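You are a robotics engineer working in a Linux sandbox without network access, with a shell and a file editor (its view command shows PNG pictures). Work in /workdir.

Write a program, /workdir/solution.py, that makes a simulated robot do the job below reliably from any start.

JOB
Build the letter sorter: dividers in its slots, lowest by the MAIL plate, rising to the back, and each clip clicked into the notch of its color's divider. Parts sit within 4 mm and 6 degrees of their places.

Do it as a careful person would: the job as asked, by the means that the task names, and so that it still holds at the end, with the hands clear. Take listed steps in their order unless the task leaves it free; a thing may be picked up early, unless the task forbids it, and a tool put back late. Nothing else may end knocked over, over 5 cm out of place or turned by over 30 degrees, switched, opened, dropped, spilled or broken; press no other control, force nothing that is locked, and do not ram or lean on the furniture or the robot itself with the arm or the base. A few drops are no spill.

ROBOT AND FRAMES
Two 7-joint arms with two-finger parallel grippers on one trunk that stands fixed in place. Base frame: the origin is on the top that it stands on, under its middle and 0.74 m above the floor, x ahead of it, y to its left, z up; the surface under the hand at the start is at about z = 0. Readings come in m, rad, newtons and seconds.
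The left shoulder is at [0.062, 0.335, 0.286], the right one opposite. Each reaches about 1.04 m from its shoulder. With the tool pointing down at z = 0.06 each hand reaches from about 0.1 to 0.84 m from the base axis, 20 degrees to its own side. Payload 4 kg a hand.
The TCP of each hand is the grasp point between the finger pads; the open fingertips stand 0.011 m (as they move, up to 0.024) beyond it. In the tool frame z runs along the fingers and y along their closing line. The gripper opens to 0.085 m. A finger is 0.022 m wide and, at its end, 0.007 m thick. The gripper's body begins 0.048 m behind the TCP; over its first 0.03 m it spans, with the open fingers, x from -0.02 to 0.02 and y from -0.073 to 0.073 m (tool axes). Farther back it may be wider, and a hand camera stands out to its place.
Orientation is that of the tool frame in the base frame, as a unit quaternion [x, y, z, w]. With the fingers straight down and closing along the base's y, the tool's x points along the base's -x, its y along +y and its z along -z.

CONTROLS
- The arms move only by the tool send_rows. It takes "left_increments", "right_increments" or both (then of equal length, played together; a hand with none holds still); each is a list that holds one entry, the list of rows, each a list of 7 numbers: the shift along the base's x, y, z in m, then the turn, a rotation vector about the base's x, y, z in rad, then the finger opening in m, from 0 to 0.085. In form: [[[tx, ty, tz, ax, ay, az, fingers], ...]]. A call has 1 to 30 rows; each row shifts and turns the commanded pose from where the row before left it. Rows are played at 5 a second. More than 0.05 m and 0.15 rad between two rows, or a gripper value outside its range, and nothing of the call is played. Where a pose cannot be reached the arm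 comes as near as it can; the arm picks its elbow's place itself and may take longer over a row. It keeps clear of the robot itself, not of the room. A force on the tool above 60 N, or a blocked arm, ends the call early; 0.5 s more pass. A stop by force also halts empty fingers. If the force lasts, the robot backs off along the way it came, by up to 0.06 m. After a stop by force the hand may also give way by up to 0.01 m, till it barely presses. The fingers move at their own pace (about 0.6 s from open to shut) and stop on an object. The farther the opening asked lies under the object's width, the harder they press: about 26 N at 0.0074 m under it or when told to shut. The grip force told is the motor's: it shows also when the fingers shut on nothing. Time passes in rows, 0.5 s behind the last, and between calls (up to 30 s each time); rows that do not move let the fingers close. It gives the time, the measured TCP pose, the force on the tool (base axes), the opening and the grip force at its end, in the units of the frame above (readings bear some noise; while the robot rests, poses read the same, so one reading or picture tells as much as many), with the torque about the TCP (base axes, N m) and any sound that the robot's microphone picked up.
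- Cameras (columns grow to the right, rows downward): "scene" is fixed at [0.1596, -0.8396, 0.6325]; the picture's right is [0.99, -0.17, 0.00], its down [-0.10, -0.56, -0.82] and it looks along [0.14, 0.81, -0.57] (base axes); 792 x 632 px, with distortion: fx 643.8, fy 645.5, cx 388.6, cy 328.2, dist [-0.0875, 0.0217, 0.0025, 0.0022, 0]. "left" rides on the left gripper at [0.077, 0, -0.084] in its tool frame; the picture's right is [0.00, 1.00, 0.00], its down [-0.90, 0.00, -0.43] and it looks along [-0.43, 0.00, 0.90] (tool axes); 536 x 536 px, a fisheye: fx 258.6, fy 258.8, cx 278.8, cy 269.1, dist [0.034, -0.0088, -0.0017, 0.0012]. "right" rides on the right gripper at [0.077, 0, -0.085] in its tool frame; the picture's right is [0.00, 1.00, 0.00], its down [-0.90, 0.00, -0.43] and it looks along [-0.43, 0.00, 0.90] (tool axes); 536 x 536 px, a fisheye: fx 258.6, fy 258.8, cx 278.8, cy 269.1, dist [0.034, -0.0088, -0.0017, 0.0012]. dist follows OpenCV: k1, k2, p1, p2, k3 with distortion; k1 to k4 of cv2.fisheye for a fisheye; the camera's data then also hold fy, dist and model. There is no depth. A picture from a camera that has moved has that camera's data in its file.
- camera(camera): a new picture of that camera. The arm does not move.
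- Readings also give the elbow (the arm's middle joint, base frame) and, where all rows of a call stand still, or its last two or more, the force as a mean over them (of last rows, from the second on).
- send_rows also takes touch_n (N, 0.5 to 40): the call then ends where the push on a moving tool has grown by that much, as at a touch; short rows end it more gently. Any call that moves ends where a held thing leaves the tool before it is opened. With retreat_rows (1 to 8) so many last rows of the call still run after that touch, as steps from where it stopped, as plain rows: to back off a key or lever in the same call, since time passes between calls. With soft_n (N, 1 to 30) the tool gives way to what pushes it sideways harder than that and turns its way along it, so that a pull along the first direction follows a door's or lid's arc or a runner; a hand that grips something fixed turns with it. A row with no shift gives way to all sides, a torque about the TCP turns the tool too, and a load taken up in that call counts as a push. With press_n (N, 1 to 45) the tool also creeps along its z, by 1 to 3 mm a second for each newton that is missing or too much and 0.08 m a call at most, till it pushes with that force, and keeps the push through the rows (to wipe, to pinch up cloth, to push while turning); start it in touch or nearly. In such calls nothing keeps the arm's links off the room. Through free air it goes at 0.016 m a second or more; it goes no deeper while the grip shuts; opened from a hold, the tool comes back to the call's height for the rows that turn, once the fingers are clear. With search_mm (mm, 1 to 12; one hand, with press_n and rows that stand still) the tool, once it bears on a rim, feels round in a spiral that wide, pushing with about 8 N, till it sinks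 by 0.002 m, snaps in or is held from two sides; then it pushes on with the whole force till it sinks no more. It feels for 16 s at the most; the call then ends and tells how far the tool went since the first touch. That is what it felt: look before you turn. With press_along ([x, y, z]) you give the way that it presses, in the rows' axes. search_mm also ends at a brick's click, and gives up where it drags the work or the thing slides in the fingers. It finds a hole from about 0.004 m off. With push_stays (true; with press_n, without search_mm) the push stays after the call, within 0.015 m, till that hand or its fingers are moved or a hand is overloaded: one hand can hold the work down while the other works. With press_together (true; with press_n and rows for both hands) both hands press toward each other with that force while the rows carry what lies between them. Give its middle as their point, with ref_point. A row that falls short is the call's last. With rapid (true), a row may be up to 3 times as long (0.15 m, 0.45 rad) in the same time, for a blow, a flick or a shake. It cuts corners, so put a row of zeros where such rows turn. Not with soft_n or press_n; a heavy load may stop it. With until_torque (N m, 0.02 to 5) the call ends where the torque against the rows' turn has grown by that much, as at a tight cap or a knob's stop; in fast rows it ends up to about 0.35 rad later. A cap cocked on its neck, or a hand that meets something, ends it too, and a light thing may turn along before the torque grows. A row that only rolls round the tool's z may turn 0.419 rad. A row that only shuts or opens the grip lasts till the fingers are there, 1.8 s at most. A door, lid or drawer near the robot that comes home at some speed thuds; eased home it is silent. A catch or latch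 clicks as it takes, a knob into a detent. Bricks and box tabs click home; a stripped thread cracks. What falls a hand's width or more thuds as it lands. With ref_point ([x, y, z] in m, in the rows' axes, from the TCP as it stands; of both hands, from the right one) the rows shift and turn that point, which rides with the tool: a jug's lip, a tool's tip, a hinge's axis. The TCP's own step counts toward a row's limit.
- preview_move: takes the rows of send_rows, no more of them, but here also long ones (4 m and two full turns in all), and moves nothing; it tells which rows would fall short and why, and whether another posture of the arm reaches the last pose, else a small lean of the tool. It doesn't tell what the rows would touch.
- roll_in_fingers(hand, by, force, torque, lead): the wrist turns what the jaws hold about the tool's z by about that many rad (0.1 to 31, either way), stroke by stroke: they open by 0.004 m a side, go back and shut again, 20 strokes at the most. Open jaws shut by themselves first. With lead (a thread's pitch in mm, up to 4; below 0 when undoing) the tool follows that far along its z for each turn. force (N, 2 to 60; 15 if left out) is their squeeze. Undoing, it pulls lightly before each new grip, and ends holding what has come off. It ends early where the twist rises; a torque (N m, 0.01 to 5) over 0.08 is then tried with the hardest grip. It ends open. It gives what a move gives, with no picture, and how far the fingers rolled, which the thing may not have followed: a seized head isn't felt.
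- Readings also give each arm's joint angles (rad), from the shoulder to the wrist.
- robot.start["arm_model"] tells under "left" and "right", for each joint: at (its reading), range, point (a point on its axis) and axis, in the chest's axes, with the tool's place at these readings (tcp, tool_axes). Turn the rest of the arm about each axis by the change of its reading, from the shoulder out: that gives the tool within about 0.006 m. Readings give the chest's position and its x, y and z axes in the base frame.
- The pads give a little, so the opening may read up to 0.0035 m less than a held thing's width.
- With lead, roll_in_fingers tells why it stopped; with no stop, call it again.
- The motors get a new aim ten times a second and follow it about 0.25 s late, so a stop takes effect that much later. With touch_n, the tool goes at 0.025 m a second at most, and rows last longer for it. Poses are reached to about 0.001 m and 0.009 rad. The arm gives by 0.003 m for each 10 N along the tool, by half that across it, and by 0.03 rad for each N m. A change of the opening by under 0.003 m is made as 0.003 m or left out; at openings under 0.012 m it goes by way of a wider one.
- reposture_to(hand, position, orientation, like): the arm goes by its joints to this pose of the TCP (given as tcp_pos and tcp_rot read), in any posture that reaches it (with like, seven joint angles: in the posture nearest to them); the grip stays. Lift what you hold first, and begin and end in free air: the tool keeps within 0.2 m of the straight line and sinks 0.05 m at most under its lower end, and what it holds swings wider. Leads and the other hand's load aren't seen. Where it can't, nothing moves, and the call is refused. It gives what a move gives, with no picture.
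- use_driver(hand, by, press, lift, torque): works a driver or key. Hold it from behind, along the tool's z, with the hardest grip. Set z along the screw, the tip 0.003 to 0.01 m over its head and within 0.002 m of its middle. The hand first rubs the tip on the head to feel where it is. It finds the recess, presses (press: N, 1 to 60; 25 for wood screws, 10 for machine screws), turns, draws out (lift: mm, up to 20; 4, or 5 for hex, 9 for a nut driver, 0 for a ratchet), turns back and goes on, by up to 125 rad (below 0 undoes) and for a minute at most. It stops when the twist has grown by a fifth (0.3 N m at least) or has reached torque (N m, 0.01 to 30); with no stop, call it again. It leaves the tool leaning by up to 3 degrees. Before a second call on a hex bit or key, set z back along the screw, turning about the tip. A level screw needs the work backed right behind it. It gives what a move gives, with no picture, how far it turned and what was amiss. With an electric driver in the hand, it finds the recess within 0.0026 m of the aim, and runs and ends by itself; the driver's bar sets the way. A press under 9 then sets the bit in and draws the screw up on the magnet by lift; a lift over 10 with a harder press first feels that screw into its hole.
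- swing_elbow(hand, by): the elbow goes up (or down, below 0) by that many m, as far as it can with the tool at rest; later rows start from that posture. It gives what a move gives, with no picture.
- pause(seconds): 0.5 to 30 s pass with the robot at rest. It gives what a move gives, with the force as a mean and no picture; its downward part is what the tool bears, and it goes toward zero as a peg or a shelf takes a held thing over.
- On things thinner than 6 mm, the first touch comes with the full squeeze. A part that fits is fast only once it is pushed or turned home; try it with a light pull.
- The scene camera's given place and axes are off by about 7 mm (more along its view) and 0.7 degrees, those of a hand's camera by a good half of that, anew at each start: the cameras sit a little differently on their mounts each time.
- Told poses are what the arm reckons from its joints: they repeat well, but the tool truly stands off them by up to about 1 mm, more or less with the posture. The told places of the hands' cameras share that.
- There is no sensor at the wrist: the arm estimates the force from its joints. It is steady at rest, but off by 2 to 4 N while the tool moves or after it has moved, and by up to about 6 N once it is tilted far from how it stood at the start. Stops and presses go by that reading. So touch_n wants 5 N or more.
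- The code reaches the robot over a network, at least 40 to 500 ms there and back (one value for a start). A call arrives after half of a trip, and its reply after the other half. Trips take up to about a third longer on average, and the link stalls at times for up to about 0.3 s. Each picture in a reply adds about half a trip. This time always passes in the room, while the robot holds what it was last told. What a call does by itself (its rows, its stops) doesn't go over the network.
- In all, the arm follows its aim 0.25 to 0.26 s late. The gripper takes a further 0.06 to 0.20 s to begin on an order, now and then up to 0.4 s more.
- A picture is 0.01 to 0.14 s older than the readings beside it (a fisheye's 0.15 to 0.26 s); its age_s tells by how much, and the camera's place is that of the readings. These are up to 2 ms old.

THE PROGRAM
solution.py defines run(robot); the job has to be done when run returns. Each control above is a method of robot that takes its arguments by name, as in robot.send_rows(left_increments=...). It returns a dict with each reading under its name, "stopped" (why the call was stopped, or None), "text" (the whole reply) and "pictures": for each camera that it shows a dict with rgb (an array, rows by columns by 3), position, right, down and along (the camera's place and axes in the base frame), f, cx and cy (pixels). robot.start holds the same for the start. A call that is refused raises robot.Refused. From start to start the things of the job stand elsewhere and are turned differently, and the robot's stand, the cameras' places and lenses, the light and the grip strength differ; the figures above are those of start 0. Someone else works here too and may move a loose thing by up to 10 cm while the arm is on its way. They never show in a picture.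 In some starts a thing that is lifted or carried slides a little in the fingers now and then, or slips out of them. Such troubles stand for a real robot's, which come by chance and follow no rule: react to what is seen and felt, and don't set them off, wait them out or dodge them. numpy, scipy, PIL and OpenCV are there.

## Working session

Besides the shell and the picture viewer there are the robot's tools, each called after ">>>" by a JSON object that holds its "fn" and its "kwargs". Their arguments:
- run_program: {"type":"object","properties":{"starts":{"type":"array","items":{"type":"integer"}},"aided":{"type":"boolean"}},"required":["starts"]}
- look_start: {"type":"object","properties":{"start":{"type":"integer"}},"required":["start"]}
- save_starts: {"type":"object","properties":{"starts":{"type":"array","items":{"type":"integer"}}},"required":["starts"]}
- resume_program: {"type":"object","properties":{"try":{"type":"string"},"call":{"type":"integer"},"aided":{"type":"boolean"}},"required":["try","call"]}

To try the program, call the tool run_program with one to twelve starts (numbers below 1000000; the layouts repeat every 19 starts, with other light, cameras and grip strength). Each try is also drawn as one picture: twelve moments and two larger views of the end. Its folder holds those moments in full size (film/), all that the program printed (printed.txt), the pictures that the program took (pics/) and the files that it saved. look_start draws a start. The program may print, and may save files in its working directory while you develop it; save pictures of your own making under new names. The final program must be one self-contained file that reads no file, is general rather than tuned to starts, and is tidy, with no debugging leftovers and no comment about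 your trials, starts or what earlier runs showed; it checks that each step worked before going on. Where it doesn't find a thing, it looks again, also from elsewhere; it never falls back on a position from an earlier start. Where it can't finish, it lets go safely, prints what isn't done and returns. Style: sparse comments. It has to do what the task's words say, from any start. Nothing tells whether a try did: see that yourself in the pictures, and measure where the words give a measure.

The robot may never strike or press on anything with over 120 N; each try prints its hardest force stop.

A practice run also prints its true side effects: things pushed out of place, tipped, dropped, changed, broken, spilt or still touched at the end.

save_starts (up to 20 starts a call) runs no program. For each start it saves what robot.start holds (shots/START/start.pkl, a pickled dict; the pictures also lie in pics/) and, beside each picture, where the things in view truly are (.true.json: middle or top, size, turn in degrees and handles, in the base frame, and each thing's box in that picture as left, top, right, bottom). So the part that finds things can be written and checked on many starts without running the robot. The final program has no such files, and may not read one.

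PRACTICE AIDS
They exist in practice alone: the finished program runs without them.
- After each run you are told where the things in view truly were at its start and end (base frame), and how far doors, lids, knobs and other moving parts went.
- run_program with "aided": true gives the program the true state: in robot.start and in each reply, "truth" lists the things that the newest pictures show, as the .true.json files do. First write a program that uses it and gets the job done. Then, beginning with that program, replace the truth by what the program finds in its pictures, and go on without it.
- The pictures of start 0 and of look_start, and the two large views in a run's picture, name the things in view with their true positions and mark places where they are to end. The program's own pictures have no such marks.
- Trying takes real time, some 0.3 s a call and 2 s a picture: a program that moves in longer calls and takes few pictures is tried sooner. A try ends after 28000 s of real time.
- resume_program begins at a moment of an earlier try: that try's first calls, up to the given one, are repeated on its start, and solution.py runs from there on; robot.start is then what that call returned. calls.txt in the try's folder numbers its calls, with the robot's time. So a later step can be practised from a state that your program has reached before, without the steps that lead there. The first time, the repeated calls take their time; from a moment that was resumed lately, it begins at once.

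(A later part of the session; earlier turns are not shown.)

```bash
cd /workdir && cat src/7_job.py | head -420
```

```text
# ---------------------------------------------------------------- the job

SURVEY_EYES = {"right": ((0.45, -0.42), (0.25, -0.42), (0.3, -0.25), (0.45, -0.14), (0.19, -0.1)),
               "left": ((0.45, 0.42), (0.27, 0.38), (0.45, 0.16), (0.2, 0.1))}
SURVEY_DETOURS = ((0, 0), (0.02, 0.04), (-0.02, -0.04), (0.04, -0.03), (-0.03, 0.03))
CALIBRATION_EYES = (((0, -0.08), 90), ((-0.07, 0), 0), ((0.02, 0.11), 270), ((0.07, 0), 180))
SIDE_EYES = ((0.04, 0.2, 0.19), (0.1, 0.21, 0.2), (0.05, 0.26, 0.22), (0.14, 0.26, 0.24))
BASE_EYES = ((-0.08, 0.02, 0), (0.08, 0.02, 0), (0, 0.06, 0), (0, -0.02, 0))
SIDESTEPS = (0, 0, 0.001, -0.001, 0.002, -0.002)
ROUNDS, PATIENCE = 30, 10


class Cell:
    """The robot, what it knows of the desk, and the steps of the job."""

    def __init__(self, robot):
        self.robot, self.reply = robot, robot.start
        self.hands = [Hand("right", self), Hand("left", self)]
        self.base, self.front, self.clutter = Base(shift(0, 0, 0)), None, None
        self.heights, self.dividers, self.clips, self.clicked = {}, {}, {}, set()
        self.setbacks, self.random = 0, np.random.default_rng(0)

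    def parts(self):
        return [part for part in (self.base, *self.dividers.values(), *self.clips.values()) if part]

    def part_gaps(self, points, but=()):
        return box_gaps([part.box() for part in self.parts() if part not in but], points)

    def gaps(self, points, doubt=0.0):
        """How far points are from all that no hand holds; clutter counts as nearer by `doubt`."""
        gaps = self.part_gaps(points, [part for hand in self.hands if hand.held for part in hand.held.family()])
        return np.minimum(gaps, self.clutter.gaps(points) - doubt) if self.clutter else gaps

    def undone(self):
        """What the last survey and the steps since have left to do."""
        seated = [divider.color for divider in self.base.carried]
        return ([f"the {color} divider is not in its slot" for color in COLORS if color not in seated]
                + [f"the {color} clip is not clicked on" for color in COLORS if color not in self.clicked])

    # ------------------------------------------------------------ looking

    def overview(self, hand, eyes, detour):
        views = []
        for x, y in np.add(eyes, SURVEY_DETOURS[detour % len(SURVEY_DETOURS)]):
            patch = [(across, y + along, 0.03) for across in (0.16, 0.28, 0.4) for along in (-0.2, -0.07, 0.07, 0.2)]
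            if hand.aim((x, y, 0.35), patch):
                views.append(hand.picture())
        hand.park()
        return views

    def survey(self, detour):
        """Look over the desk, check what is built and find the parts that are still loose."""
        base, views = self.base, []
        self.hands[1].park()
        for hand, side in zip(self.hands, (-1, 1)):
            over_sorter = [base.pose[:2, 3] + (-0.01, 0.07 * side)] if self.heights else []
            views += self.overview(hand, [*SURVEY_EYES[hand.name], *over_sorter], detour)
        if self.front is None:
            self.calibrate(views)
        find_sorter(views, base, self.front)
        if self.heights:
            nearest = sorted(views, key=lambda view: np.linalg.norm((view.eye - base.pose[:3, 3])[:2]))
            self.check_dividers(nearest)
            self.check_clips(nearest)
        else:
            self.dividers = {divider.color: divider for divider in identify_dividers(views, [base])}
            self.heights = {color: divider.height for color, divider in self.dividers.items()}
        for color, height in self.heights.items():
            self.dividers[color] = self.dividers.get(color) or find_divider(views, color, height, self.parts())
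        for color in COLORS:
            self.clips[color] = self.clips.get(color) or find_clip(views, color, self.parts())
        self.clutter = Clutter(views, self.parts())

    def shows_seated(self, views, part, carrier, known):
        """Whether the views, nearest first, show a part in its seat; less is asked of one that was felt to go there."""
        seat, scene = part.seat(carrier), self.base.family()
        part.put(seat)
        share = fit(views[:2], [part], scene, {part: leeway(0.3, 0.2) if known else leeway(2, 2)}, 6)[0]
        if known or share <= LIKELY:
            return known and share > TRACE
        misses = [seat @ shift(along, 0, part.PERCH) for along in (-0.02, -0.012, -0.005, 0.005, 0.012, 0.02)]
        fit_best_of(views[:6], part, [part.pose, *misses], scene, leeway(2, 2))
        return part.is_home(carrier)

    def check_dividers(self, views):
        base = self.base
        fit(views[:6], base.family(), base.family(), {view: leeway(1, 0.15) for view in views[:6]}, 4)
        known = {divider.color: divider for divider in base.carried}
        for color in sorted(self.heights, key=lambda color: color not in known):
            divider = known.get(color) or Divider(color, self.heights[color], base.pose)
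            seated = self.shows_seated(views, divider, base, color in known)
            base.carried = [other for other in base.carried if other is not divider] + ([divider] if seated else [])
        self.dividers = {divider.color: divider for divider in base.carried}

    def check_clips(self, views):
        self.clips = {}
        for divider in self.base.carried:
            clip = divider.carried[0] if divider.carried else Clip(divider.color, divider.pose)
            divider.carried = [clip] if self.shows_seated(views, clip, divider, clip.color in self.clicked) else []
            self.clips.update({clip.color: clip for clip in divider.carried})
        self.clicked &= set(self.clips)

    def calibrate(self, survey_views):
        """Find how each camera really sits on its hand, and which side of the base bears the MAIL plate."""
        base, votes = self.base, 0
        find_sorter(survey_views, base, -X, 0.1)
        slots = carry(base.pose, [(x, y, BASE_SIZE[2]) for x in (-0.06, 0, 0.06) for y in SLOT_PLACES])
        for hand in self.hands:
            views = [hand.picture() for eye, spin in CALIBRATION_EYES
                     if hand.aim(carry(base.pose, (*eye, 0.245)), slots, heading(base.pose) + spin + np.r_[-30, 0, 30])]
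            hand.park()
            hand.correction = np.eye(4)
            free = {base: leeway((10, 10, 0.2), (0, 0, 5)), hand: leeway(5, 0.5)}
            base.put(level(base.pose, 0))
            fit(views, [base], [], free, 16)
            share = fit(views, [base], [], free | {view: leeway(0.3, 0.05) for view in views}, 4, ["slot"])[0]
            if len(views) < 2 or share < 0.7:
                raise Trouble("the base could not be measured")
            votes += sum(plate_vote(view, base.pose) - plate_vote(view, base.pose @ turn(Z, 180)) for view in views)
        if abs(votes) < 0.2:
            raise Trouble("the MAIL plate is not to be seen")
        self.front = -np.sign(votes) * base.pose[:3, 1]

    def locate(self, hand, part, least):
        """Refine a loose part's pose from the hand's view."""
        view = hand.picture()
        if fit([view], [part], self.parts(), {part: part.play()}, 14)[0] < least:
            raise Trouble(f"the {part.name} is not where it was")
        return view

    def locate_sorter(self, views):
        """Match the sorter to the working hand's view, which comes first; other views may give a little."""
        free = {self.base: leeway((8, 8, 0.7), (0, 0, 3))} | {view: leeway(1, 0.15) for view in views[1:]}
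        members = [self.base, *self.base.carried]
        for divider in self.base.carried:
            divider.put(divider.seat(self.base))
        fit(views, members, self.parts(), free, 12)
        free.update({divider: leeway((0.5, 0.5, 0.1), (0.5, 0, 0.3)) for divider in self.base.carried})
        if np.mean(fit(views, members, self.parts(), free, 5)) < FOUND:
            raise Trouble("the sorter is not where it was")

    def locate_held(self, hand, views, slide):
        """Find how the part sits in the fingers, where it may have slid or swung.

        Where it lies flat between the pads, what it seems to do across them is an error of the camera."""
        part, tool, correction = hand.held, views[0].tool, hand.correction
        free = {part: hand.play(slide)} | ({} if hand.grasp.by_ear else {hand: leeway(0, (0.4, 0, 0.4))})
        grip, results = shift(0, 0, 0.012), []
        for down, swing in ((0, 0), (slide, 0), (0, 10), (0, -10), (slide, 22), (slide, -22), (2 * slide, 0), (0, 40),
                            (0, -40)):
            part.put(tool @ grip @ shift(0, 0, down / 1000) @ turn(Y, swing) @ inverse(grip) @ hand.hold)
            hand.correction = correction
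            results.append((fit(views, [part], self.parts(), free, 14)[0], inverse(tool) @ part.pose, hand.correction))
            if results[-1][0] > SURE:
                break
        share, *found = max(results, key=lambda result: result[0])
        hand.hold, hand.correction = found if share > FOUND else (hand.hold, correction)
        part.put(tool @ hand.hold)
        if share <= FOUND:
            raise Trouble(f"the {part.name} is not to be seen in the fingers")

    def measure_up(self, hand, views, slide):
        self.locate_sorter(views)
        self.locate_held(hand, views, slide)
        self.locate_sorter(views)

    def watch(self, hand, part):
        """Bring the free hand to where it sees a held part and the slot below it, if there is such a place."""
        base = self.base.pose
        mirror = np.sign([base[1, 0] * hand.arm.points[0, 1], base[0, 1], 1])
        points = np.vstack([part.corners(), carry(base, [(x, 0, BASE_SIZE[2]) for x in (-0.07, 0.07)])])
        return any(hand.aim(carry(base, mirror * eye), points) for eye in SIDE_EYES)

    # ------------------------------------------------------------ handling

    def reach_for(self, part, plans):
        """Bring a hand above the part by the first plan that works out."""
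        for plan in plans[:6]:
            plan.hand.set_opening(plan.opening)
            if plan.hand.other.park() and plan.hand.travel(plan.hover):
                self.locate(plan.hand, part, FOUND)
                if plan.hand.can_follow(
                        [part.pose @ plan.grasp.pose @ shift(0, 0, -back) for back in (STANDOFF, 0)]):
                    return plan
        raise Trouble(f"no hand can reach the {part.name}")

    def pick(self, part, plans):
        plan = self.reach_for(part, plans)
        hand, grasp = plan.hand, plan.grasp
        before = grasp.pose @ shift(0, 0, -STANDOFF)
        hand.approach(part.pose @ before)
        view = self.locate(hand, part, FOUND)
        if isinstance(part, Clip) and closed_side([view], part, self.parts()) < -0.1:
            raise Trouble(f"the {part.name} is the other way round")
        hand.settle(part.pose @ before)
        if grasp.by_ear:
            hand.ground_fingertips(part.pose @ grasp.pose, grasp.span)
        else:
            hand.approach(part.pose @ grasp.pose)
            hand.settle(part.pose @ grasp.pose)
        hand.grip(part, grasp)
        if grasp.by_ear:
            hand.lift(2 * CARRY_HEIGHT)
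            self.locate_held(hand, [hand.picture()], 0)
        return plan

    def set_down(self, hand, goal):
        """Put the held part on the desk, or back where it came from, with the tool at the goal."""
        hand.ferry([goal], 0.035)
        hand.approach(shift(0, 0, 0.035) @ goal)
        hand.settle(shift(0, 0, 0.035) @ goal)
        hand.feel_down(0.045)
        hand.release()
        hand.rise()

    def lay_down(self, plan):
        part = plan.hand.held
        self.set_down(plan.hand, plan.goal @ inverse(plan.hand.hold))
        pile = part.pose[2, 3] - plan.goal[2, 3]
        part.put(shift(0, 0, pile if pile > 0.005 else 0) @ plan.goal)

    def fetch(self, part, carrier):
        """Take a part so that it can go to its seat, after laying it handier where that is needed."""
        for moves in range(6):
            plan = self.pick(part, Planner(self, part).plans_for_seat(carrier, 2.2 * (1 + moves)))
            if plan.goal[2, 3] > BASE_SIZE[2]:
                return plan.hand
            self.lay_down(plan)
        raise Trouble(f"the {part.name} does not come upright")

    def over_seat(self, hand, carrier, aside, height):
        """The tool pose that puts the held part over its seat."""
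        hand.held.put(hand.pose @ hand.hold)
        return shift(aside * self.base.pose[:3, 1] + height * Z) @ hand.held.seat(carrier) @ inverse(hand.hold)

    def insert(self, hand, divider):
        """Seat the held divider; it is measured from beside its slot, unless a taller one stands there."""
        beside = 0.022 * all(other.height < divider.height for other in self.base.carried)
        goals = shift(beside * self.base.pose[:3, 1]) @ divider.seats(self.base) @ inverse(hand.hold)
        hand.ferry(goals, TONGUE_HEIGHT + 0.02)
        if hand.grasp.by_ear:
            self.locate_held(hand, [hand.picture()], 0)
        hand.approach(self.over_seat(hand, self.base, beside, TONGUE_HEIGHT + 0.02))
        watchers = [hand, hand.other] if self.watch(hand.other, divider) else [hand]
        for aside in SIDESTEPS:
            views = [watcher.picture() for watcher in watchers]
            self.measure_up(hand, views, 10)
            hand.approach(self.over_seat(hand, self.base, aside, TONGUE_HEIGHT + 0.006))
            hand.settle(self.over_seat(hand, self.base, aside, TONGUE_HEIGHT + 0.0025),
                        carry(hand.hold, (0, 0, -divider.height)))
            sunk = hand.feel_down(TONGUE_HEIGHT + 0.008)
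            if sunk < TONGUE_HEIGHT - 0.001 and not hand.grasp.by_ear:
                sunk += hand.search(8)
            if sunk > TONGUE_HEIGHT - 0.001 and self.is_in_slot(hand, views):
                break
            hand.lift(sunk + 0.006)
            hand.approach(self.over_seat(hand, self.base, beside, TONGUE_HEIGHT + 0.02))
        else:
            raise Trouble(f"the {divider.name} does not go into its slot")
        hand.release()
        hand.other.park()
        hand.rise()
        divider.put(divider.seat(self.base))
        self.base.carried.append(divider)

    def is_in_slot(self, hand, last_views):
        views, divider = [view.hand.picture() for view in last_views], hand.held
        for view, last in zip(views, last_views):
            view.offset = last.offset
        share = fit(views, [divider], self.parts(), {divider: hand.play(5)}, 14)[0]
        tongue = carry(inverse(self.base.pose) @ divider.pose, [(x, 0, -divider.height) for x in (-0.06, 0.06)])
        return share > FOUND and tongue[:, 2].max() < BASE_SIZE[2] - TONGUE_HEIGHT + 0.005

    def free_clip(self, clip):
        """Lift out a divider next to a clip that has fallen between them, till the other hand has taken the clip."""
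        base, options = self.base, []
        for divider in sorted(base.carried, key=lambda other: abs((inverse(other.pose) @ clip.pose)[1, 3]))[:2]:
            rescues = Planner(self, clip, divider.family()).shifting_plans(5)
            for lift in Planner(self, divider, divider.carried).plans(FACE_GRASPS, divider.pose[None]):
                rescue = min((plan.cost for plan in rescues if plan.hand is not lift.hand), default=20)
                options.append((lift.cost + rescue + (lift.hand.name == "right"), divider, lift))
        if not options:
            raise Trouble(f"no hand can reach the {clip.name}")
        options.sort(key=lambda option: option[0])
        divider = options[0][1]
        holder = self.pick(divider, [lift for _, other, lift in options if other is divider]).hand
        base.carried.remove(divider)
        holder.rise()
        holder.park()
        views = self.overview(holder.other, carry(base.pose, BASE_EYES)[:, :2], self.setbacks)
        self.clips[clip.color] = None
        self.clips[clip.color] = find_clip(views, clip.color, self.parts())
        clip = self.seen("clip", clip.color)
        self.lay_down(self.pick(clip, Planner(self, clip).shifting_plans(16)))
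        self.insert(holder, divider)
        return clip

    def click_on(self, hand, clip, divider):
        sleeve = NOTCH_DEPTH + CHANNEL_DEPTH
        hand.ferry(clip.seats(divider) @ inverse(hand.hold), sleeve + 0.01)
        hand.snapped = False
        for aside in SIDESTEPS:
            hand.approach(self.over_seat(hand, divider, 0, sleeve + 0.01))
            self.measure_up(hand, [hand.picture()], 4)
            hand.settle(self.over_seat(hand, divider, aside, sleeve + 0.002))
            if hand.feel_down(sleeve + 0.003) > CHANNEL_DEPTH:
                break
            hand.lift(0.008)
        else:
            raise Trouble(f"the {clip.name} does not go onto its divider")
        hand.press((17, 23))
        if not hand.snapped:
            hand.search(23)
        hand.press([30])
        hand.release()
        hand.rise()
        if not hand.snapped:
            raise Trouble(f"the {clip.name} did not click")
        clip.put(clip.seat(divider))
        divider.carried = [clip]
        self.clicked.add(clip.color)

    def push_home(self, clip, divider):
        """Push with shut fingers on a clip that sits in its notch but was not heard to click."""
        plan = self.reach_for(clip, Planner(self, clip).plans(PUSHES, clip.pose[None], spares=[0.0]))
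        hand, goal = plan.hand, level(clip.pose, clip.seat(divider)[2, 3] + 0.01) @ plan.grasp.pose
        hand.approach(goal)
        hand.settle(goal)
        hand.snapped = False
        proud = 0.01 - hand.feel_down(0.018)
        if proud > -0.005:
            hand.press((18, 27, 36))
        hand.rise()
        if hand.snapped or -0.005 < proud < 0.0008:
            self.clicked.add(clip.color)
        else:
            divider.carried = []

    def back_off(self):
        """Put down what is held and bring both hands clear."""
        for hand in sorted(self.hands, key=lambda hand: hand.held is not None):
            try:
                hand.rise()
                if hand.held:
                    self.set_down(hand, hand.origin)
                hand.park()
            except Trouble as trouble:
                print(f"While backing off: {trouble}.")

    def seen(self, kind, color):
        part = (self.dividers if kind == "divider" else self.clips)[color]
        if not part:
            raise Trouble(f"the {color} {kind} is not to be seen")
        return part

    def seat_divider(self, divider):
        self.insert(self.fetch(divider, self.base), divider)

    def mount_clip(self, clip, divider):
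        if clip in divider.carried:
            self.push_home(clip, divider)
        if clip.color in self.clicked:
            return
        on_base = np.abs(carry(inverse(self.base.pose), clip.pose[:3, 3]) / BASE_SIZE)[:2].max() < 0.5
        if on_base and not Planner(self, clip).plans_for_seat(divider, 0):
            clip = self.free_clip(clip)
        self.click_on(self.fetch(clip, divider), clip, divider)

    def work(self):
        """Do what the last survey leaves to do; the clips wait till a survey shows all dividers in place."""
        loose = [color for color in self.heights if self.dividers[color] not in self.base.carried]
        for color in loose:
            self.seat_divider(self.seen("divider", color))
            self.setbacks = 0
        for color in () if loose else self.heights:
            if color not in self.clicked:
                self.mount_clip(self.seen("clip", color), self.dividers[color])
                self.setbacks = 0


def run(robot):
    cell = Cell(robot)
    for detour in range(ROUNDS):
        try:
            cell.survey(detour)
            if not cell.undone():
                print("The letter sorter is built.")
                return
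            cell.work()
        except Trouble as trouble:
            print(f"Looking again: {trouble}.")
            cell.setbacks += 1
        cell.back_off()
        if cell.setbacks > PATIENCE:
            break
    print("Not done: " + ("; ".join(cell.undone()) or "the last check") + ".")
```

```bash
cd /workdir && cat src/5_hand.py
```

```text
# ---------------------------------------------------------------- moving a hand

def ball_centers(poses, balls):
    return balls[:, :3] @ np.swapaxes(poses[..., :3, :3], -1, -2) + poses[..., None, :3, 3]


def bottom(poses, balls):
    """The height of the lowest point of the balls, for each tool pose."""
    return (ball_centers(poses, balls)[..., 2] - balls[:, 3]).min(-1)


class Hand:
    def __init__(self, name, cell):
        start = cell.robot.start
        self.name, self.cell, self.robot = name, cell, cell.robot
        self.arm = Arm(start["arm_model"][name], np.array(start["chest position"]))
        self.opening = OPEN
        self.held, self.hold, self.origin, self.grasp = None, None, None, None
        self.correction, self.snapped = np.eye(4), False
        self.mounts = [inverse(self.pose) @ camera_pose(start["pictures"][name])]
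        homes = np.array([shift(PARKING[name]) @ turn(Z, spin) @ DOWN for spin in range(0, 360, 45)])
        q, good = self.arm.solve(homes, self.arm.seeds(homes)[:, 2])
        self.home = q[np.where(good, self.arm.strain(q) + 0.1 * np.abs(q[:, 6]), np.inf).argmin()]

    def reading(self, key):
        return self.cell.reply[f"{self.name}_{key}"]

    @property
    def other(self):
        return next(hand for hand in self.cell.hands if hand is not self)

    @property
    def q(self):
        return np.array(self.reading("joint angles"))

    @property
    def width(self):
        return self.reading("gripper_width")

    @property
    def pose(self):
        return frame(Rotation.from_quat(self.reading("tcp_rot")).as_matrix(), self.reading("tcp_pos"))

    @property
    def mount(self):
        return squared(np.mean(self.mounts, 0))

    def nudge(self, motion):
        """Correct the camera's place, by a motion about the spot at which it was calibrated."""
        pivot = inverse(self.mount) @ shift(0, 0, FOCUS)
        self.correction = pivot @ motion @ inverse(pivot) @ self.correction

    def load(self):
        return self.held.balls(self.hold) if self.held else np.zeros((0, 4))

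    def arm_balls(self, q=None):
        links = self.arm.link_centers(self.arm.forward(self.q if q is None else q)[0])[0]
        return np.vstack([self.arm.pedestal, np.c_[links, self.arm.radii]])

    def body(self, parked=False):
        """Balls that the other arm keeps away from."""
        q, pose = (self.home, self.arm.forward(self.home)[2][0]) if parked else (self.q, self.pose)
        return np.vstack([self.arm_balls(q), placed(pose, np.vstack([HULL, self.load()]) + (0, 0, 0, 0.02))])

    def room(self, q, tool, other):
        """The least spare room in each posture, beyond the margins kept from the robot itself and the wall."""
        if len(q) > 500:
            return np.concatenate([self.room(q[k:k + 500], tool, other) for k in range(0, len(q), 500)])
        points, _, poses = self.arm.forward(q)
        links, radii = self.arm.link_centers(points), self.arm.radii
        fixed = np.vstack([TRUNK, other])
        own = np.vstack([fixed, self.arm.pedestal])
        tips = ball_centers(poses, tool)
        shaft = ball_centers(poses, np.array([(0, 0, -back, 0) for back in (0.04, 0.1, 0.16)]))
        upper_arm = np.linalg.norm(tips[:, :, None] - links[:, None, 4:12], axis=-1) - tool[:, 3, None]
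        return np.min([ball_gaps(tips, tool[:, 3], own) - 0.01, upper_arm.min((1, 2)) - 0.075,
                       ball_gaps(shaft, np.zeros(3), self.other.arm.pedestal) - 0.075,
                       ball_gaps(links[:, 4:-9], radii[4:-9], fixed) - 0.022,
                       ball_gaps(links[:, -9:], radii[-9:], own) - 0.024,
                       (links[:, 8:-5, 2] - radii[8:-5]).min(1) - 0.14,
                       (SIDE_ROOM - links[..., 1] - radii).min(1), (SIDE_ROOM - tips[..., 1] - tool[:, 3]).min(1)], 0)

    def postures(self, poses, other, lift=0.0, near=None):
        """For each pose the best posture above it and its cost, which includes the way from the posture `near`."""
        seeds = self.arm.seeds(poses)
        count = seeds.shape[1]
        targets = np.repeat(poses, count, 0)
        rises = np.maximum(SAFE_HEIGHT - bottom(targets, HULL), lift)
        q, good = self.arm.solve(targets, seeds.reshape(-1, 7))
        cost, alive = np.where(good, 0.0, np.inf), np.flatnonzero(good)
        for share in (0, 0.25, 0.5, 0.75, 1):
            if not len(alive):
                break
            raised = targets[alive]
            raised[:, 2, 3] += share * rises[alive]
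            moved, good = self.arm.solve(raised, q[alive], 6)
            strain = self.arm.strain(moved)
            good &= (np.abs(moved - q[alive]).max(1) < 0.7) & np.isfinite(strain) & (self.room(moved, HULL, other) > 0)
            cost[alive[~good]] += np.inf if share <= 0.5 else 2.5 - 2 * share
            alive = alive[good]
            q[alive], cost[alive] = moved[good], np.maximum(cost[alive], strain[good])
        alive = np.flatnonzero(np.isfinite(cost))
        if near is not None and len(alive):
            line = np.linspace(np.broadcast_to(near, (len(poses), 7))[alive // count], q[alive], 7)
            room = self.room(line.reshape(-1, 7), HULL, other).reshape(len(line), -1)
            cost[alive] += 0.12 * np.abs(line[-1] - line[0]).max(1) + 2 * (room[1:].min(0) < 0)
        best = cost.reshape(-1, count).argmin(1) + count * np.arange(len(poses))
        return q[best], cost[best]

    def passable(self, a, b, tool, other):
        """Whether the straight joint move keeps off the robot and, but near its ends, above all on the desk."""
        q = np.linspace(a, b, 4 + int(np.abs(b - a).max() / 0.06))
        poses = self.arm.forward(q)[2]
        path = poses[:, :3, 3]
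        if np.linalg.norm(path - np.linspace(path[0], path[-1], len(q)), axis=1).max() > 0.17:
            return False
        if path[:, 2].min() < min(path[0, 2], path[-1, 2]) - 0.04:
            return False
        room = self.room(q, tool, other)
        if (room < min(0, room[0], room[-1]) - 0.002).any():
            return False
        low = bottom(poses, tool)
        needed = [low[end] - 0.004 + 0.3 * np.linalg.norm(path[:, :2] - path[end, :2], axis=1) for end in (0, -1)]
        gaps = (self.cell.gaps(ball_centers(poses, tool)) - tool[:, 3]).min(1)
        return bool((low >= np.minimum(SAFE_HEIGHT - 0.006, np.min(needed, 0))).all()
                    and (gaps >= min(0.008, gaps[0], gaps[-1]) - 0.002).all())

    def waypoints(self, goal, tool, other):
        """The present posture, the goal, and postures in free air that may lie on a way between them."""
        line = np.linspace(self.q, goal, 5)
        poses = self.arm.forward(line)[2]
        targets = [frame(pose[:3, :3], place)
                   for pose, (x, y, z) in zip(poses, np.linspace(poses[0, :3, 3], poses[-1, :3, 3], len(line)))
                   for place in ((x, y, z + 0.06), (x, y, max(z, 0.33)), (x + 0.08, 0.85 * y, max(z, 0.3)),
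                                 (0.38, 0.7 * y, 0.28), (0.4, 0.5 * (y + self.arm.points[0, 1]), 0.38))]
        vias, good = self.arm.solve(np.array(targets), np.repeat(line, len(targets) // len(line), 0))
        good &= np.isfinite(self.arm.strain(vias)) & (self.room(vias, tool, other) > 0)
        return np.vstack([self.q, goal, self.home, vias[good]])

    def travel(self, goal):
        """Go to a posture by the shortest chain of joint moves that touch nothing; False where there is none."""
        tool, other = np.vstack([HULL, self.load()]), self.other.body()
        nodes = self.waypoints(goal, tool, other)
        lengths = np.abs(nodes[:, None] - nodes).max(2) + 0.3
        passable = functools.cache(lambda a, b: self.passable(nodes[a], nodes[b], tool, other))
        here, refusals = 0, 0
        while here != 1:
            onward, legs = dijkstra(lengths.T, indices=1, return_predecessors=True)[1], []
            if onward[here] < 0 or refusals > 12:
                return False
            node = here
            while node != 1:
                legs.append((node, onward[node]))
                node = onward[node]
            blocked = next((leg for leg in legs if not passable(*leg)), None)
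            if not blocked and self.reposture(nodes[onward[here]]):
                here = onward[here]
            else:
                lengths[blocked or legs[0]] = np.inf
                refusals += not blocked
        return True

    def park(self):
        return np.abs(self.q - self.home).max() < 0.3 or self.travel(self.home)

    def reposture(self, q):
        pose = self.arm.forward(q)[2][0]
        try:
            self.cell.reply = self.robot.reposture_to(
                hand=self.name, position=pose[:3, 3].tolist(), like=q.tolist(),
                orientation=Rotation.from_matrix(pose[:3, :3]).as_quat().tolist())
        except self.robot.Refused:
            return False
        self.check_grip()
        if self.cell.reply["stopped"]:
            raise Trouble(f"the {self.name} arm was stopped: {self.cell.reply['stopped']}")
        return True

    def rows(self, move, spin=(0, 0, 0), step=0.015):
        count = int(np.ceil(max(np.linalg.norm(move) / step, np.linalg.norm(spin) / 0.1, 1)))
        return [[*(np.r_[move, spin] / count).tolist(), float(self.opening)]] * count

    def rows_to(self, pose, step=0.015):
        now = self.pose
        return self.rows(pose[:3, 3] - now[:3, 3], rotation_between(now, pose), step)

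    def send(self, rows, **options):
        """Play rows; returns why they were stopped, if they were."""
        for first in range(0, len(rows), 30):
            self.cell.reply = self.robot.send_rows(**{f"{self.name}_increments": [rows[first:first + 30]]}, **options)
            self.snapped |= "snap" in self.cell.reply["text"]
            self.check_grip()
            if self.cell.reply["stopped"]:
                return self.cell.reply["stopped"]
        return None

    def rows_along(self, poses):
        return [[*np.r_[b[:3, 3] - a[:3, 3], rotation_between(a, b)].tolist(), float(self.opening)]
                for a, b in zip(poses, poses[1:])]

    def can_follow(self, poses):
        preview = self.robot.preview_move(**{f"{self.name}_increments": [self.rows_along([self.pose, *poses])]})
        return "fall short" not in preview["text"]

    def approach(self, pose):
        """Move to a pose where nothing should be in the way, ready to stop at a touch."""
        for _ in range(2):
            if not self.send(self.rows_to(pose), touch_n=8) or distance(self.pose, pose) < 0.002:
                return
        raise Trouble(f"the {self.name} hand met something on its way")

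    def settle(self, pose, point=(0, 0, 0)):
        """Take up what is left of the way to a pose, as judged at a point of the tool's frame."""
        for _ in range(3):
            miss = carry(self.pose, point) - carry(pose, point)
            if np.linalg.norm(miss) < 0.0005 and np.linalg.norm(rotation_between(self.pose, pose)) < 0.005:
                return
            self.send(self.rows_to(pose))

    def feel_down(self, depth):
        """Sink straight down till something is touched; returns how far the hand went."""
        height = self.pose[2, 3]
        self.send(self.rows(-depth * Z, step=0.003), touch_n=6)
        return height - self.pose[2, 3]

    def ground_fingertips(self, pose, span):
        """Feel for what a thin part lies on, and stop where the closing fingers will just reach it."""
        advance = fingertip(span) - fingertip(self.width)
        above = shift(0, 0, 0.007) @ pose @ shift(0, 0, advance)
        self.approach(above)
        self.settle(above)
        self.feel_down(0.013)
        self.settle(self.pose @ shift(0, 0, -advance))

    def search(self, force):
        """Feel around on a rim for the way down; returns how far the hand sank."""
        height = self.pose[2, 3]
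        self.send(self.rows((0, 0, 0)) * 2, press_n=force, press_along=[0, 0, -1], search_mm=4)
        return height - self.pose[2, 3]

    def press(self, forces):
        """Push straight down, harder each time, till a snap is heard."""
        for force in forces:
            if not self.snapped:
                self.send(self.rows((0, 0, 0)) * 8, press_n=force, press_along=[0, 0, -1])

    def low_way(self, goal, posture, above):
        """Tool poses on the straight way to `above` over the goal, each as low as the things beneath it allow.

        The tool turns as it would in a joint move to the posture."""
        start = self.pose
        steps = np.arange(2 + int(max(distance(start, goal) / 0.012, np.linalg.norm(posture - self.q) / 0.06)))
        poses = self.arm.forward(np.linspace(self.q, posture, len(steps)))[2]
        poses[:, :3, 3] = np.linspace(start[:3, 3], goal[:3, 3], len(steps))
        balls, margin = np.vstack([gripper_balls(self.width), self.load()]), 0.012 + 0.1 * self.held.size.max()
        poses[:, 2, 3] += CARRY_HEIGHT - bottom(poses, balls)
        centers, heights = ball_centers(poses, balls), poses[:, 2, 3].copy()
        for rise in np.arange(0, SAFE_HEIGHT, 0.005):
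            blocked = (self.cell.gaps(centers + rise * Z, 0.01) - balls[:, 3]).min(1) < margin
            heights[blocked] = poses[blocked, 2, 3] + rise + 0.005
        heights[[0, -1]] = np.maximum(heights[[0, -1]], (start[2, 3], goal[2, 3] + above))
        poses[:, 2, 3] = (heights - 0.015 * np.clip(np.abs(steps[:, None] - steps) - 1, 0, None)).max(1)
        return poses

    def has_room_along(self, poses, posture):
        q, good = self.arm.solve(poses, np.linspace(self.q, posture, len(poses)))
        room = self.room(np.vstack([self.q, q]), HULL, self.other.body())
        return good.all() and np.isfinite(self.arm.strain(q)).all() and room.min() > min(0, room[0]) - 0.005

    def ferry(self, goals, above):
        """Carry the held part over the handiest goal: low and straight if the arm can, else high over everything."""
        if not self.other.park():
            raise Trouble(f"the {self.other.name} arm is in the way")
        lift = SAFE_HEIGHT - bottom(goals[0], self.load())
        q, cost = self.postures(np.array(goals), self.other.body(), lift, near=self.q)
        choices = [k for k in np.argsort(cost) if np.isfinite(cost[k])]
        for k in choices:
            way = self.low_way(goals[k], q[k], above)
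            if self.has_room_along(way, q[k]) and self.can_follow([*way[::1 + len(way) // 28], goals[k]]):
                if self.send(self.rows_to(way[0])) or self.send(self.rows_along(way)):
                    raise Trouble(f"the {self.name} hand met something on its way")
                return
        self.rise()
        if not any(self.travel(q[k]) for k in choices):
            raise Trouble(f"the {self.name} hand finds no way to its goal")

    def lift(self, height):
        self.send(self.rows(height * Z))

    def rise(self):
        """Go straight up till the hand and its load are above all on the desk, as far as the arm reaches."""
        needed = SAFE_HEIGHT - bottom(self.pose, np.vstack([HULL, self.load()]))
        q, reached = self.q[None], 0
        for height in np.linspace(0, needed, 9)[1:] if needed > 0.002 else ():
            q, good = self.arm.solve((shift(0, 0, height) @ self.pose)[None], q, 8)
            if not good[0] or q[0, 3] < 0.3:
                break
            reached = height
        if reached:
            self.lift(reached)

    def set_opening(self, opening):
        if opening != self.opening:
            self.opening = opening
            self.send(self.rows((0, 0, 0)) * 2)

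    def grip(self, part, grasp):
        self.set_opening(max(grasp.span - SQUEEZE, 0.0))
        if not -0.0025 < self.width - grasp.span < 0.0012:
            self.set_opening(grasp.span + SPARE)
            raise Trouble(f"the fingers did not close on the {part.name}")
        hold = inverse(self.pose) @ part.pose
        hold = twist(np.r_[0, 0, 0, np.cross((hold @ grasp.pose)[:3, 1], Y)]) @ hold
        self.hold = shift(-(hold @ grasp.pose)[1, 3] * Y) @ hold
        self.held, self.origin, self.grasp = part, self.pose, grasp

    def play(self, slide):
        """How far the held part may have slid and swung."""
        return leeway(3, (15, 2, 4)) if self.grasp.by_ear else leeway((slide, 0, slide), (0, 10, 0))

    def check_grip(self):
        if self.held and self.width < self.grasp.span - 0.003:
            part, self.held = self.held, None
            raise Trouble(f"the {part.name} slipped out of the fingers")

    def release(self):
        self.held.put(self.pose @ self.hold)
        self.held = None
        self.set_opening(max(self.grasp.span + LET_GO, 0.013))

    def picture(self):
        self.cell.reply = self.robot.pause(seconds=0.5)
        self.check_grip()
        picture = self.robot.camera(camera=self.name)["pictures"][self.name]
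        self.mounts.append(inverse(self.pose) @ camera_pose(picture))
        view = View(picture, self)
        if self.held:
            self.held.put(view.tool @ self.hold)
        return view

    def aim(self, eye, points, spins=range(0, 360, 30)):
        """Bring the camera to `eye` so that it shows the points; False if it can't be done."""
        self.set_opening(OPEN)
        eye, mount, tool = np.asarray(eye, float), self.mount, gripper_balls(OPEN)
        sight = unit(np.mean(points, 0) - eye)
        lean = np.degrees(np.arccos(-sight[2]))
        poses, costs = [], []
        for spin, share in itertools.product(spins, (0, 0.3, 0.6, 0.9)):
            pose = turn(unit(np.cross(-Z, sight)), share * lean) @ turn(Z, spin) @ DOWN
            pose[:3, 3] = eye - pose[:3, :3] @ mount[:3, 3]
            local = carry(inverse(pose), points)
            rays = unit(carry(inverse(mount), local))
            hidden = np.maximum(np.clip((0.7 - rays[:, 2]) / 0.2, 0, 1), behind_balls(mount[:3, 3], local, tool))
            if hidden.mean() < 0.4 and bottom(pose, HULL) > SAFE_HEIGHT - 0.03:
                poses.append(pose)
                costs.append(5 * hidden.mean() + share * lean / 200)
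        if not poses:
            return False
        q, cost = self.postures(np.array(poses), self.other.body(), near=self.q)
        cost += costs
        return any(np.isfinite(cost[k]) and self.travel(q[k]) for k in np.argsort(cost)[:3])
```

```bash
cd /workdir && cat src/6_grasps.py src/2_view.py
```

```text
# ---------------------------------------------------------------- choosing grasps

Grasp = namedtuple("Grasp", "pose span cost by_ear", defaults=[False])
Plan = namedtuple("Plan", "cost hand grasp opening hover goal")


def pinches(tip, up, toward, tilt, span, cost):
    """Both grasps with the fingertips' middle at `tip` and the hand leaning from `up` toward another axis."""
    back, closing = np.cos(np.radians(tilt)) * up + np.sin(np.radians(tilt)) * toward, np.cross(up, toward)
    return [Grasp(frame(np.column_stack([np.cross(back, y), y, -back]), tip + fingertip(span) * back), span, cost)
            for y in (closing, -closing)]


def corner_drop(tilt):
    """How far a tilted finger's lower corner hangs below the middle of its tip."""
    return FINGER_WIDTH / 2 * abs(np.sin(np.radians(tilt)))


def camera_clears(grasp, up, limit):
    """Whether the side of the hand that bears the camera dips by less than `limit`, a sine."""
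    return grasp.pose[:3, 0] @ up > -limit


def clip_extent(axis):
    return CLIP_SIZE @ np.abs(axis)


def deep_as_may_be(up, tilt, clearance):
    """The fingertips' offset from a clip's middle that keeps them clear of what it rests on."""
    return up * max(corner_drop(tilt) + clearance - clip_extent(up) / 2, -0.004)


def next_up(up):
    """Which of a clip's axes is to point up after the next quarter turn."""
    return Y if up[2] < 0 else Z


def onward_grasps(up):
    """A standing clip is taken from the top; any other with the hand leaning, to be tipped by a quarter turn."""
    if up[2] > 0:
        return [grasp for tilt in (0, -10, 10, -20, 20)
                for grasp in pinches(-0.001 * Z, Z, X, tilt, CLIP_SIZE[1], abs(tilt) / 25)]
    then = next_up(up)
    grasps = [grasp for tilt in (38, 45, 52)
              for grasp in pinches(deep_as_may_be(up, tilt, 0.002) + deep_as_may_be(then, 90 - tilt, 0.0035),
                                   up, then, tilt, clip_extent(np.cross(up, then)), 0)]
    return [grasp for grasp in grasps if camera_clears(grasp, up, 0.75) and camera_clears(grasp, then, 0.75)]


def shifting_grasps(up):
    return [grasp for toward in (np.roll(up, 1), np.roll(up, 2)) for tilt in (0, -15, 15, -30, 30, -45, 45, -55, 55)
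            for grasp in pinches(deep_as_may_be(up, tilt, 0.003), up, toward, tilt, clip_extent(np.cross(up, toward)),
                                 abs(tilt) / 100) if camera_clears(grasp, up, 0.6)]


def ear_grasps(up, side, tilt):
    """A lying divider is pinched between a wall of its notch and its end, askew so as to pass the rounded corner.

    The finger in the notch goes as deep as the notch's floor and the board's underside allow."""
    across, toward = turn(Y, 10 * side)[:3, [0, 2]].T
    lean, depth, floor = np.radians(tilt), DIVIDER_THICKNESS - 0.0003, 0.0005 - NOTCH_DEPTH
    half = FINGER_WIDTH / 2 * np.cos(lean)
    outward = floor + (depth / np.tan(lean) - half if tilt > 0 else half - depth * np.tan(lean))
    span = 0.0661
    tip = side * (NOTCH_LENGTH * X + span * across) / 2 + outward * toward
    tip += (corner_drop(tilt) + DIVIDER_THICKNESS / 2 - depth) * up
    return [grasp._replace(by_ear=True) for grasp in pinches(tip, up, toward, tilt, span, 1 + 0.2 * (tilt < 0))
            if camera_clears(grasp, up, 0.45)]


PUSHES = pinches(CLIP_SIZE[2] / 2 * Z, Z, X, 0, 0.0, 0)
FACE_GRASPS = [grasp for along in (0, -0.034, 0.034, -0.05, 0.05, -0.066, 0.066)
               for tilt in (0, -12, 12, -24, 24, -36, 36) for depth, extra in ((0.029, 0), (0.021, 0.2))
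               for grasp in pinches(along * X - depth * Z, Z, X, tilt, DIVIDER_THICKNESS,
                                    14 * abs(along) + abs(tilt) / 60 + extra)]
EAR_GRASPS = [grasp for key in itertools.product((Y, -Y), (-1, 1), (-25, 0, 34, 45)) for grasp in ear_grasps(*key)]


class Planner:
    """Weighs the ways to take a part and bring it somewhere, as if the parts in `without` were gone."""

    def __init__(self, cell, part, without=()):
        self.cell, self.part, self.ignored = cell, part, [part, *without]

    def crowding(self, tools, opening, but):
        """A cost for how near the gripper comes to other things on its ways to and from each pose."""
        balls = gripper_balls(opening)
        centers, back = ball_centers(tools, balls), -STANDOFF * tools[:, None, :3, 2]
        cost = 25 * np.clip(0.035 - bottom(tools, HULL[HULL[:, 2] < -0.08]), 0, None)
        parts, clutter = np.full((2, len(tools)), np.inf)
        for offset in (*np.outer((0, 0.01, 0.02, 0.035, 0.05, 0.07, 0.09, 0.11), Z), back / 2, back, back + 0.03 * Z):
            parts = np.minimum(parts, (self.cell.part_gaps(centers + offset, [*self.ignored, *but]) - balls[:, 3]).min(1))
            clutter = np.minimum(clutter, (self.cell.clutter.gaps(centers + offset) - balls[:, 3]).min(1))
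        cost += 120 * np.clip(0.008 - parts, 0, None) + 100 * np.clip(0.018 - clutter, 0, None)
        return np.where((parts > 0.0005) & (clutter > -0.008) & (bottom(tools, balls) > 0.0005), cost, np.inf)

    def costs(self, poses, grasps, spare, but=(), starts=None):
        """The cost and the posture above for each hand, pose of the part and grasp, opened by `spare`.

        With `starts`, a posture for each hand and grasp, the way from there counts too."""
        tools = np.array(poses)[:, None] @ np.array([grasp.pose for grasp in grasps])
        spans = np.array([grasp.span for grasp in grasps])
        crowding = np.zeros(tools.shape[:2])
        for span in set(spans):
            chosen = tools[:, spans == span].reshape(-1, 4, 4)
            crowding[:, spans == span] = self.crowding(chosen, span + spare, but).reshape(len(poses), -1)
        free = np.isfinite(crowding)
        cost, hovers = np.full((2, *free.shape), np.inf), np.zeros((2, *free.shape, 7))
        lift = SAFE_HEIGHT - carry(poses[0], self.part.middle + self.part.size * CORNERS)[:, 2].min()
        for k, hand in enumerate(self.cell.hands):
            if free.any() and not hand.held:
                near = None if starts is None else starts[k, np.nonzero(free)[1]]
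                hovers[k, free], cost[k, free] = hand.postures(tools[free], hand.other.body(parked=True), lift, near)
        return cost + crowding, hovers

    def whim(self, *shape):
        """Random costs that grow with the setbacks, so that what has failed is not tried the same way forever."""
        return 0.7 * np.clip(self.cell.setbacks - 1, 0, 4) * self.cell.random.random(shape)

    def plans(self, grasps, goals, onward=0.0, but=(), spares=(SPARE, LET_GO)):
        """The plans, cheapest first; `onward` is what it costs to go on from each goal."""
        for spare in spares:
            take, hovers = self.costs([self.part.pose], grasps, spare)
            usable = np.flatnonzero(np.isfinite(take[:, 0]).any(0))
            if len(usable):
                break
        onward = onward + self.whim(len(goals))
        worthy = np.flatnonzero(np.isfinite(onward))
        if not len(usable) or not len(worthy):
            return []
        total = self.costs(goals[worthy], [grasps[k] for k in usable], min(spare, LET_GO), but, hovers[:, 0, usable])[0]
        total += take[:, :, usable] + onward[worthy, None] + self.whim(2, 1, len(usable)) + (SPARE - spare) * 100
        plans = [Plan(total[h, :, column].min() + grasps[k].cost, hand, grasps[k], grasps[k].span + spare,
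                      hovers[h, 0, k], goals[worthy[total[h, :, column].argmin()]])
                 for h, hand in enumerate(self.cell.hands) for column, k in enumerate(usable)]
        return sorted((plan for plan in plans if np.isfinite(plan.cost)), key=lambda plan: plan.cost)

    def plans_to_desk(self, grasps, up, following, count, extra=0.0, spares=(SPARE, LET_GO)):
        """Plans that lay the part on a free spot, with that axis up, where one of the following grasps fits."""
        part = self.part
        rest = frame(np.array([np.roll(up, 1), np.cross(up, np.roll(up, 1)), up]), part.size @ np.abs(up) / 2 * Z)
        spots = self.cell.clutter.spots(part, [other for other in self.cell.parts() if other is not part], count)
        goals = np.array([shift(*spot, 0) @ turn(Z, yaw) @ rest @ shift(-part.middle)
                          for spot in spots for yaw in range(0, 360, 30)])
        if not spots:
            return []
        onward = (self.costs(goals, following, spares[0])[0] + [grasp.cost for grasp in following]).min((0, 2))
        return self.plans(grasps, goals, onward + extra, spares=spares)

    def shifting_plans(self, count, extra=0.0):
        up = self.part.up
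        return self.plans_to_desk(shifting_grasps(up), up, onward_grasps(up), count, extra)

    def plans_for_seat(self, carrier, reluctance):
        """The next moves toward the part's seat; `reluctance` is the cost of one that only shifts it."""
        plans = (self.clip_plans if isinstance(self.part, Clip) else self.divider_plans)(carrier, reluctance)
        return sorted(plans, key=lambda plan: plan.cost)

    def clip_plans(self, divider, reluctance):
        """A standing clip goes to its divider and any other is tipped, unless it had better be shifted first."""
        up = self.part.up
        for count in (5, 16):
            if up[2] > 0:
                plans = self.plans(onward_grasps(up), self.part.seats(divider), but=self.cell.base.carried)
            else:
                plans = self.plans_to_desk(onward_grasps(up), next_up(up), onward_grasps(next_up(up)), count)
            if not plans or plans[0].cost > reluctance:
                plans += self.shifting_plans(count, reluctance)
            if plans:
                break
        return plans

    def divider_plans(self, base, reluctance):
        """A standing divider is taken by its faces; a fallen one by an ear, if need be to lay it handier first."""
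        seats, up = self.part.seats(base), np.copysign(1, self.part.pose[2, 1]) * Y
        plans = self.plans(FACE_GRASPS, seats)
        if not plans or self.part.pose[2, 2] < 0.95:
            plans += self.plans(EAR_GRASPS, seats, spares=[LET_GO])
        if min((plan.cost for plan in plans), default=np.inf) > 2 + reluctance:
            tipping = [grasp for grasp in EAR_GRASPS if grasp.pose[2, 2] < -0.3]
            plans += self.plans_to_desk(EAR_GRASPS, up, tipping, 8, reluctance, spares=[LET_GO])
        return plans


# ---------------------------------------------------------------- pictures

def camera_pose(picture):
    axes = np.column_stack([picture["right"], picture["down"], picture["along"]])
    return frame(Rotation.from_matrix(axes).as_matrix(), picture["position"])


def behind_balls(eye, points, balls):
    rays = points - eye
    centers = balls[:, :3] - eye
    along = unit(rays) @ centers.T
    aside = (centers ** 2).sum(1) - along ** 2
    nearer = along < np.linalg.norm(rays, axis=1, keepdims=True)
    return ((aside < (balls[:, 3] + 0.001) ** 2) & (along > 0.02) & nearer).any(1)


def first_hits(eye, points, boxes):
    """The box that each ray from the eye through a point meets first, or -1."""
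    poses, halves = np.array([pose for pose, _ in boxes]), np.array([size for _, size in boxes])[:, None] / 2
    start = (eye - poses[:, None, :3, 3]) @ poses[:, :3, :3]
    rays = (points - eye) @ poses[:, :3, :3] + 1e-12
    near, far = (-halves - start) / rays, (halves - start) / rays
    enter, leave = np.minimum(near, far).max(2), np.maximum(near, far).min(2)
    enter[(enter > leave) | (enter < 0)] = np.inf
    return np.where(np.isfinite(enter.min(0)), enter.argmin(0), -1)


def likeness(rgb, paint):
    """How much each pixel looks like the paint; for a slot, how dark it is."""
    if paint == "slot":
        return -np.log(rgb.mean(-1) + 0.03)
    lowest, highest, saturation = PAINTS[paint]
    red, green, blue = np.moveaxis(np.log(rgb + 0.03), -1, 0)
    hue = np.degrees(np.arctan2(blue - green, red - green))
    within = np.clip(np.minimum(hue - lowest, highest - hue) / 4 + 0.5, 0, 1)
    return within * np.clip(2 * np.hypot(red - green, blue - green) / saturation - 1, 0, 1)


class View:
    """A picture of a hand's fisheye camera, balanced so that the desk is white."""

    def __init__(self, picture, hand):
        self.hand = hand
        self.told = camera_pose(picture)
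        self.offset = np.eye(4)
        self.focal = np.array([picture["f"], picture["fy"]])
        self.center = np.array([picture["cx"], picture["cy"]])
        self.distortion = np.r_[picture["dist"][::-1], 1.0]
        self.rgb = picture["rgb"].astype(np.float32)
        white = self.white()
        self.glare = (np.median(self.rgb, axis=2) > min(1.15 * white.mean(), 250)).astype(np.float32)
        self.rgb /= white
        self.opening = hand.width
        self.robot = np.vstack([TRUNK, hand.arm_balls()[:-9], hand.other.arm_balls(),
                                placed(hand.other.pose, gripper_balls(hand.other.width))])
        self.cover, self.maps = None, {}

    def white(self):
        pixels = self.rgb[::4, ::4].reshape(-1, 3)
        pale = pixels[pixels.min(1) > 0.72 * pixels.max(1)]
        bright = pale[pale.sum(1) > 0.7 * np.percentile(pale.sum(1), 90)]
        return np.median(bright, 0)

    @property
    def pose(self):
        return self.told @ self.offset @ self.hand.correction

    @property
    def tool(self):
        return self.told @ self.offset @ inverse(self.hand.mount)

    @property
    def eye(self):
        return self.pose[:3, 3]

    def nudge(self, motion):
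        self.offset = self.offset @ motion

    def project(self, points):
        pose = self.pose
        local = (points - pose[:3, 3]) @ pose[:3, :3]
        radius = np.hypot(local[..., 0], local[..., 1]) + 1e-12
        angle = np.arctan2(radius, local[..., 2])
        scale = angle * np.polyval(self.distortion, angle ** 2) / radius
        return local[..., :2] * scale[..., None] * self.focal + self.center

    def sample(self, pixels, image=None):
        pixels = pixels.astype(np.float32)
        return cv2.remap(self.rgb if image is None else image, pixels[..., 0], pixels[..., 1], cv2.INTER_LINEAR)

    def likeness(self, paint):
        if paint not in self.maps:
            self.maps[paint] = likeness(self.rgb, paint).astype(np.float32)
        return self.maps[paint]

    def in_picture(self, pixels):
        inside = (pixels > 4).all(-1) & (pixels < np.array(self.rgb.shape[1::-1]) - 5).all(-1)
        return inside & (np.linalg.norm((pixels - self.center) / self.focal, axis=-1) < 1.08)

    def sees(self, points):
        own = carry(inverse(self.tool), np.vstack([self.eye, points]))
        hidden = behind_balls(own[0], own[1:], gripper_balls(self.opening)) | behind_balls(self.eye, points, self.robot)
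        return self.in_picture(self.project(points)) & ~hidden

    def open_pixels(self):
        """1 where the picture shows the room rather than the robot."""
        if self.cover is None:
            rows, columns = np.indices(self.rgb.shape[:2])
            self.cover = self.in_picture(np.dstack([columns, rows])).astype(np.float32)
            balls = np.vstack([placed(self.tool, gripper_balls(self.opening)), self.robot])
            ranges = np.linalg.norm(balls[:, :3] - self.eye, axis=1)
            ahead = (balls[:, :3] - self.eye) @ self.pose[:3, 2] > 0.25 * ranges
            circle = np.exp(1j * np.linspace(0, 2 * np.pi, 12, endpoint=False))
            for ball in balls[ahead & (ranges > 1.8 * balls[:, 3])]:
                a = unit(np.cross(ball[:3] - self.eye, self.pose[:3, 0]))
                b = unit(np.cross(ball[:3] - self.eye, a))
                rim = ball[:3] + (ball[3] + 0.003) * (np.outer(circle.real, a) + np.outer(circle.imag, b))
                cv2.fillConvexPoly(self.cover, self.project(rim).astype(np.int32), 0)
        return self.cover
```

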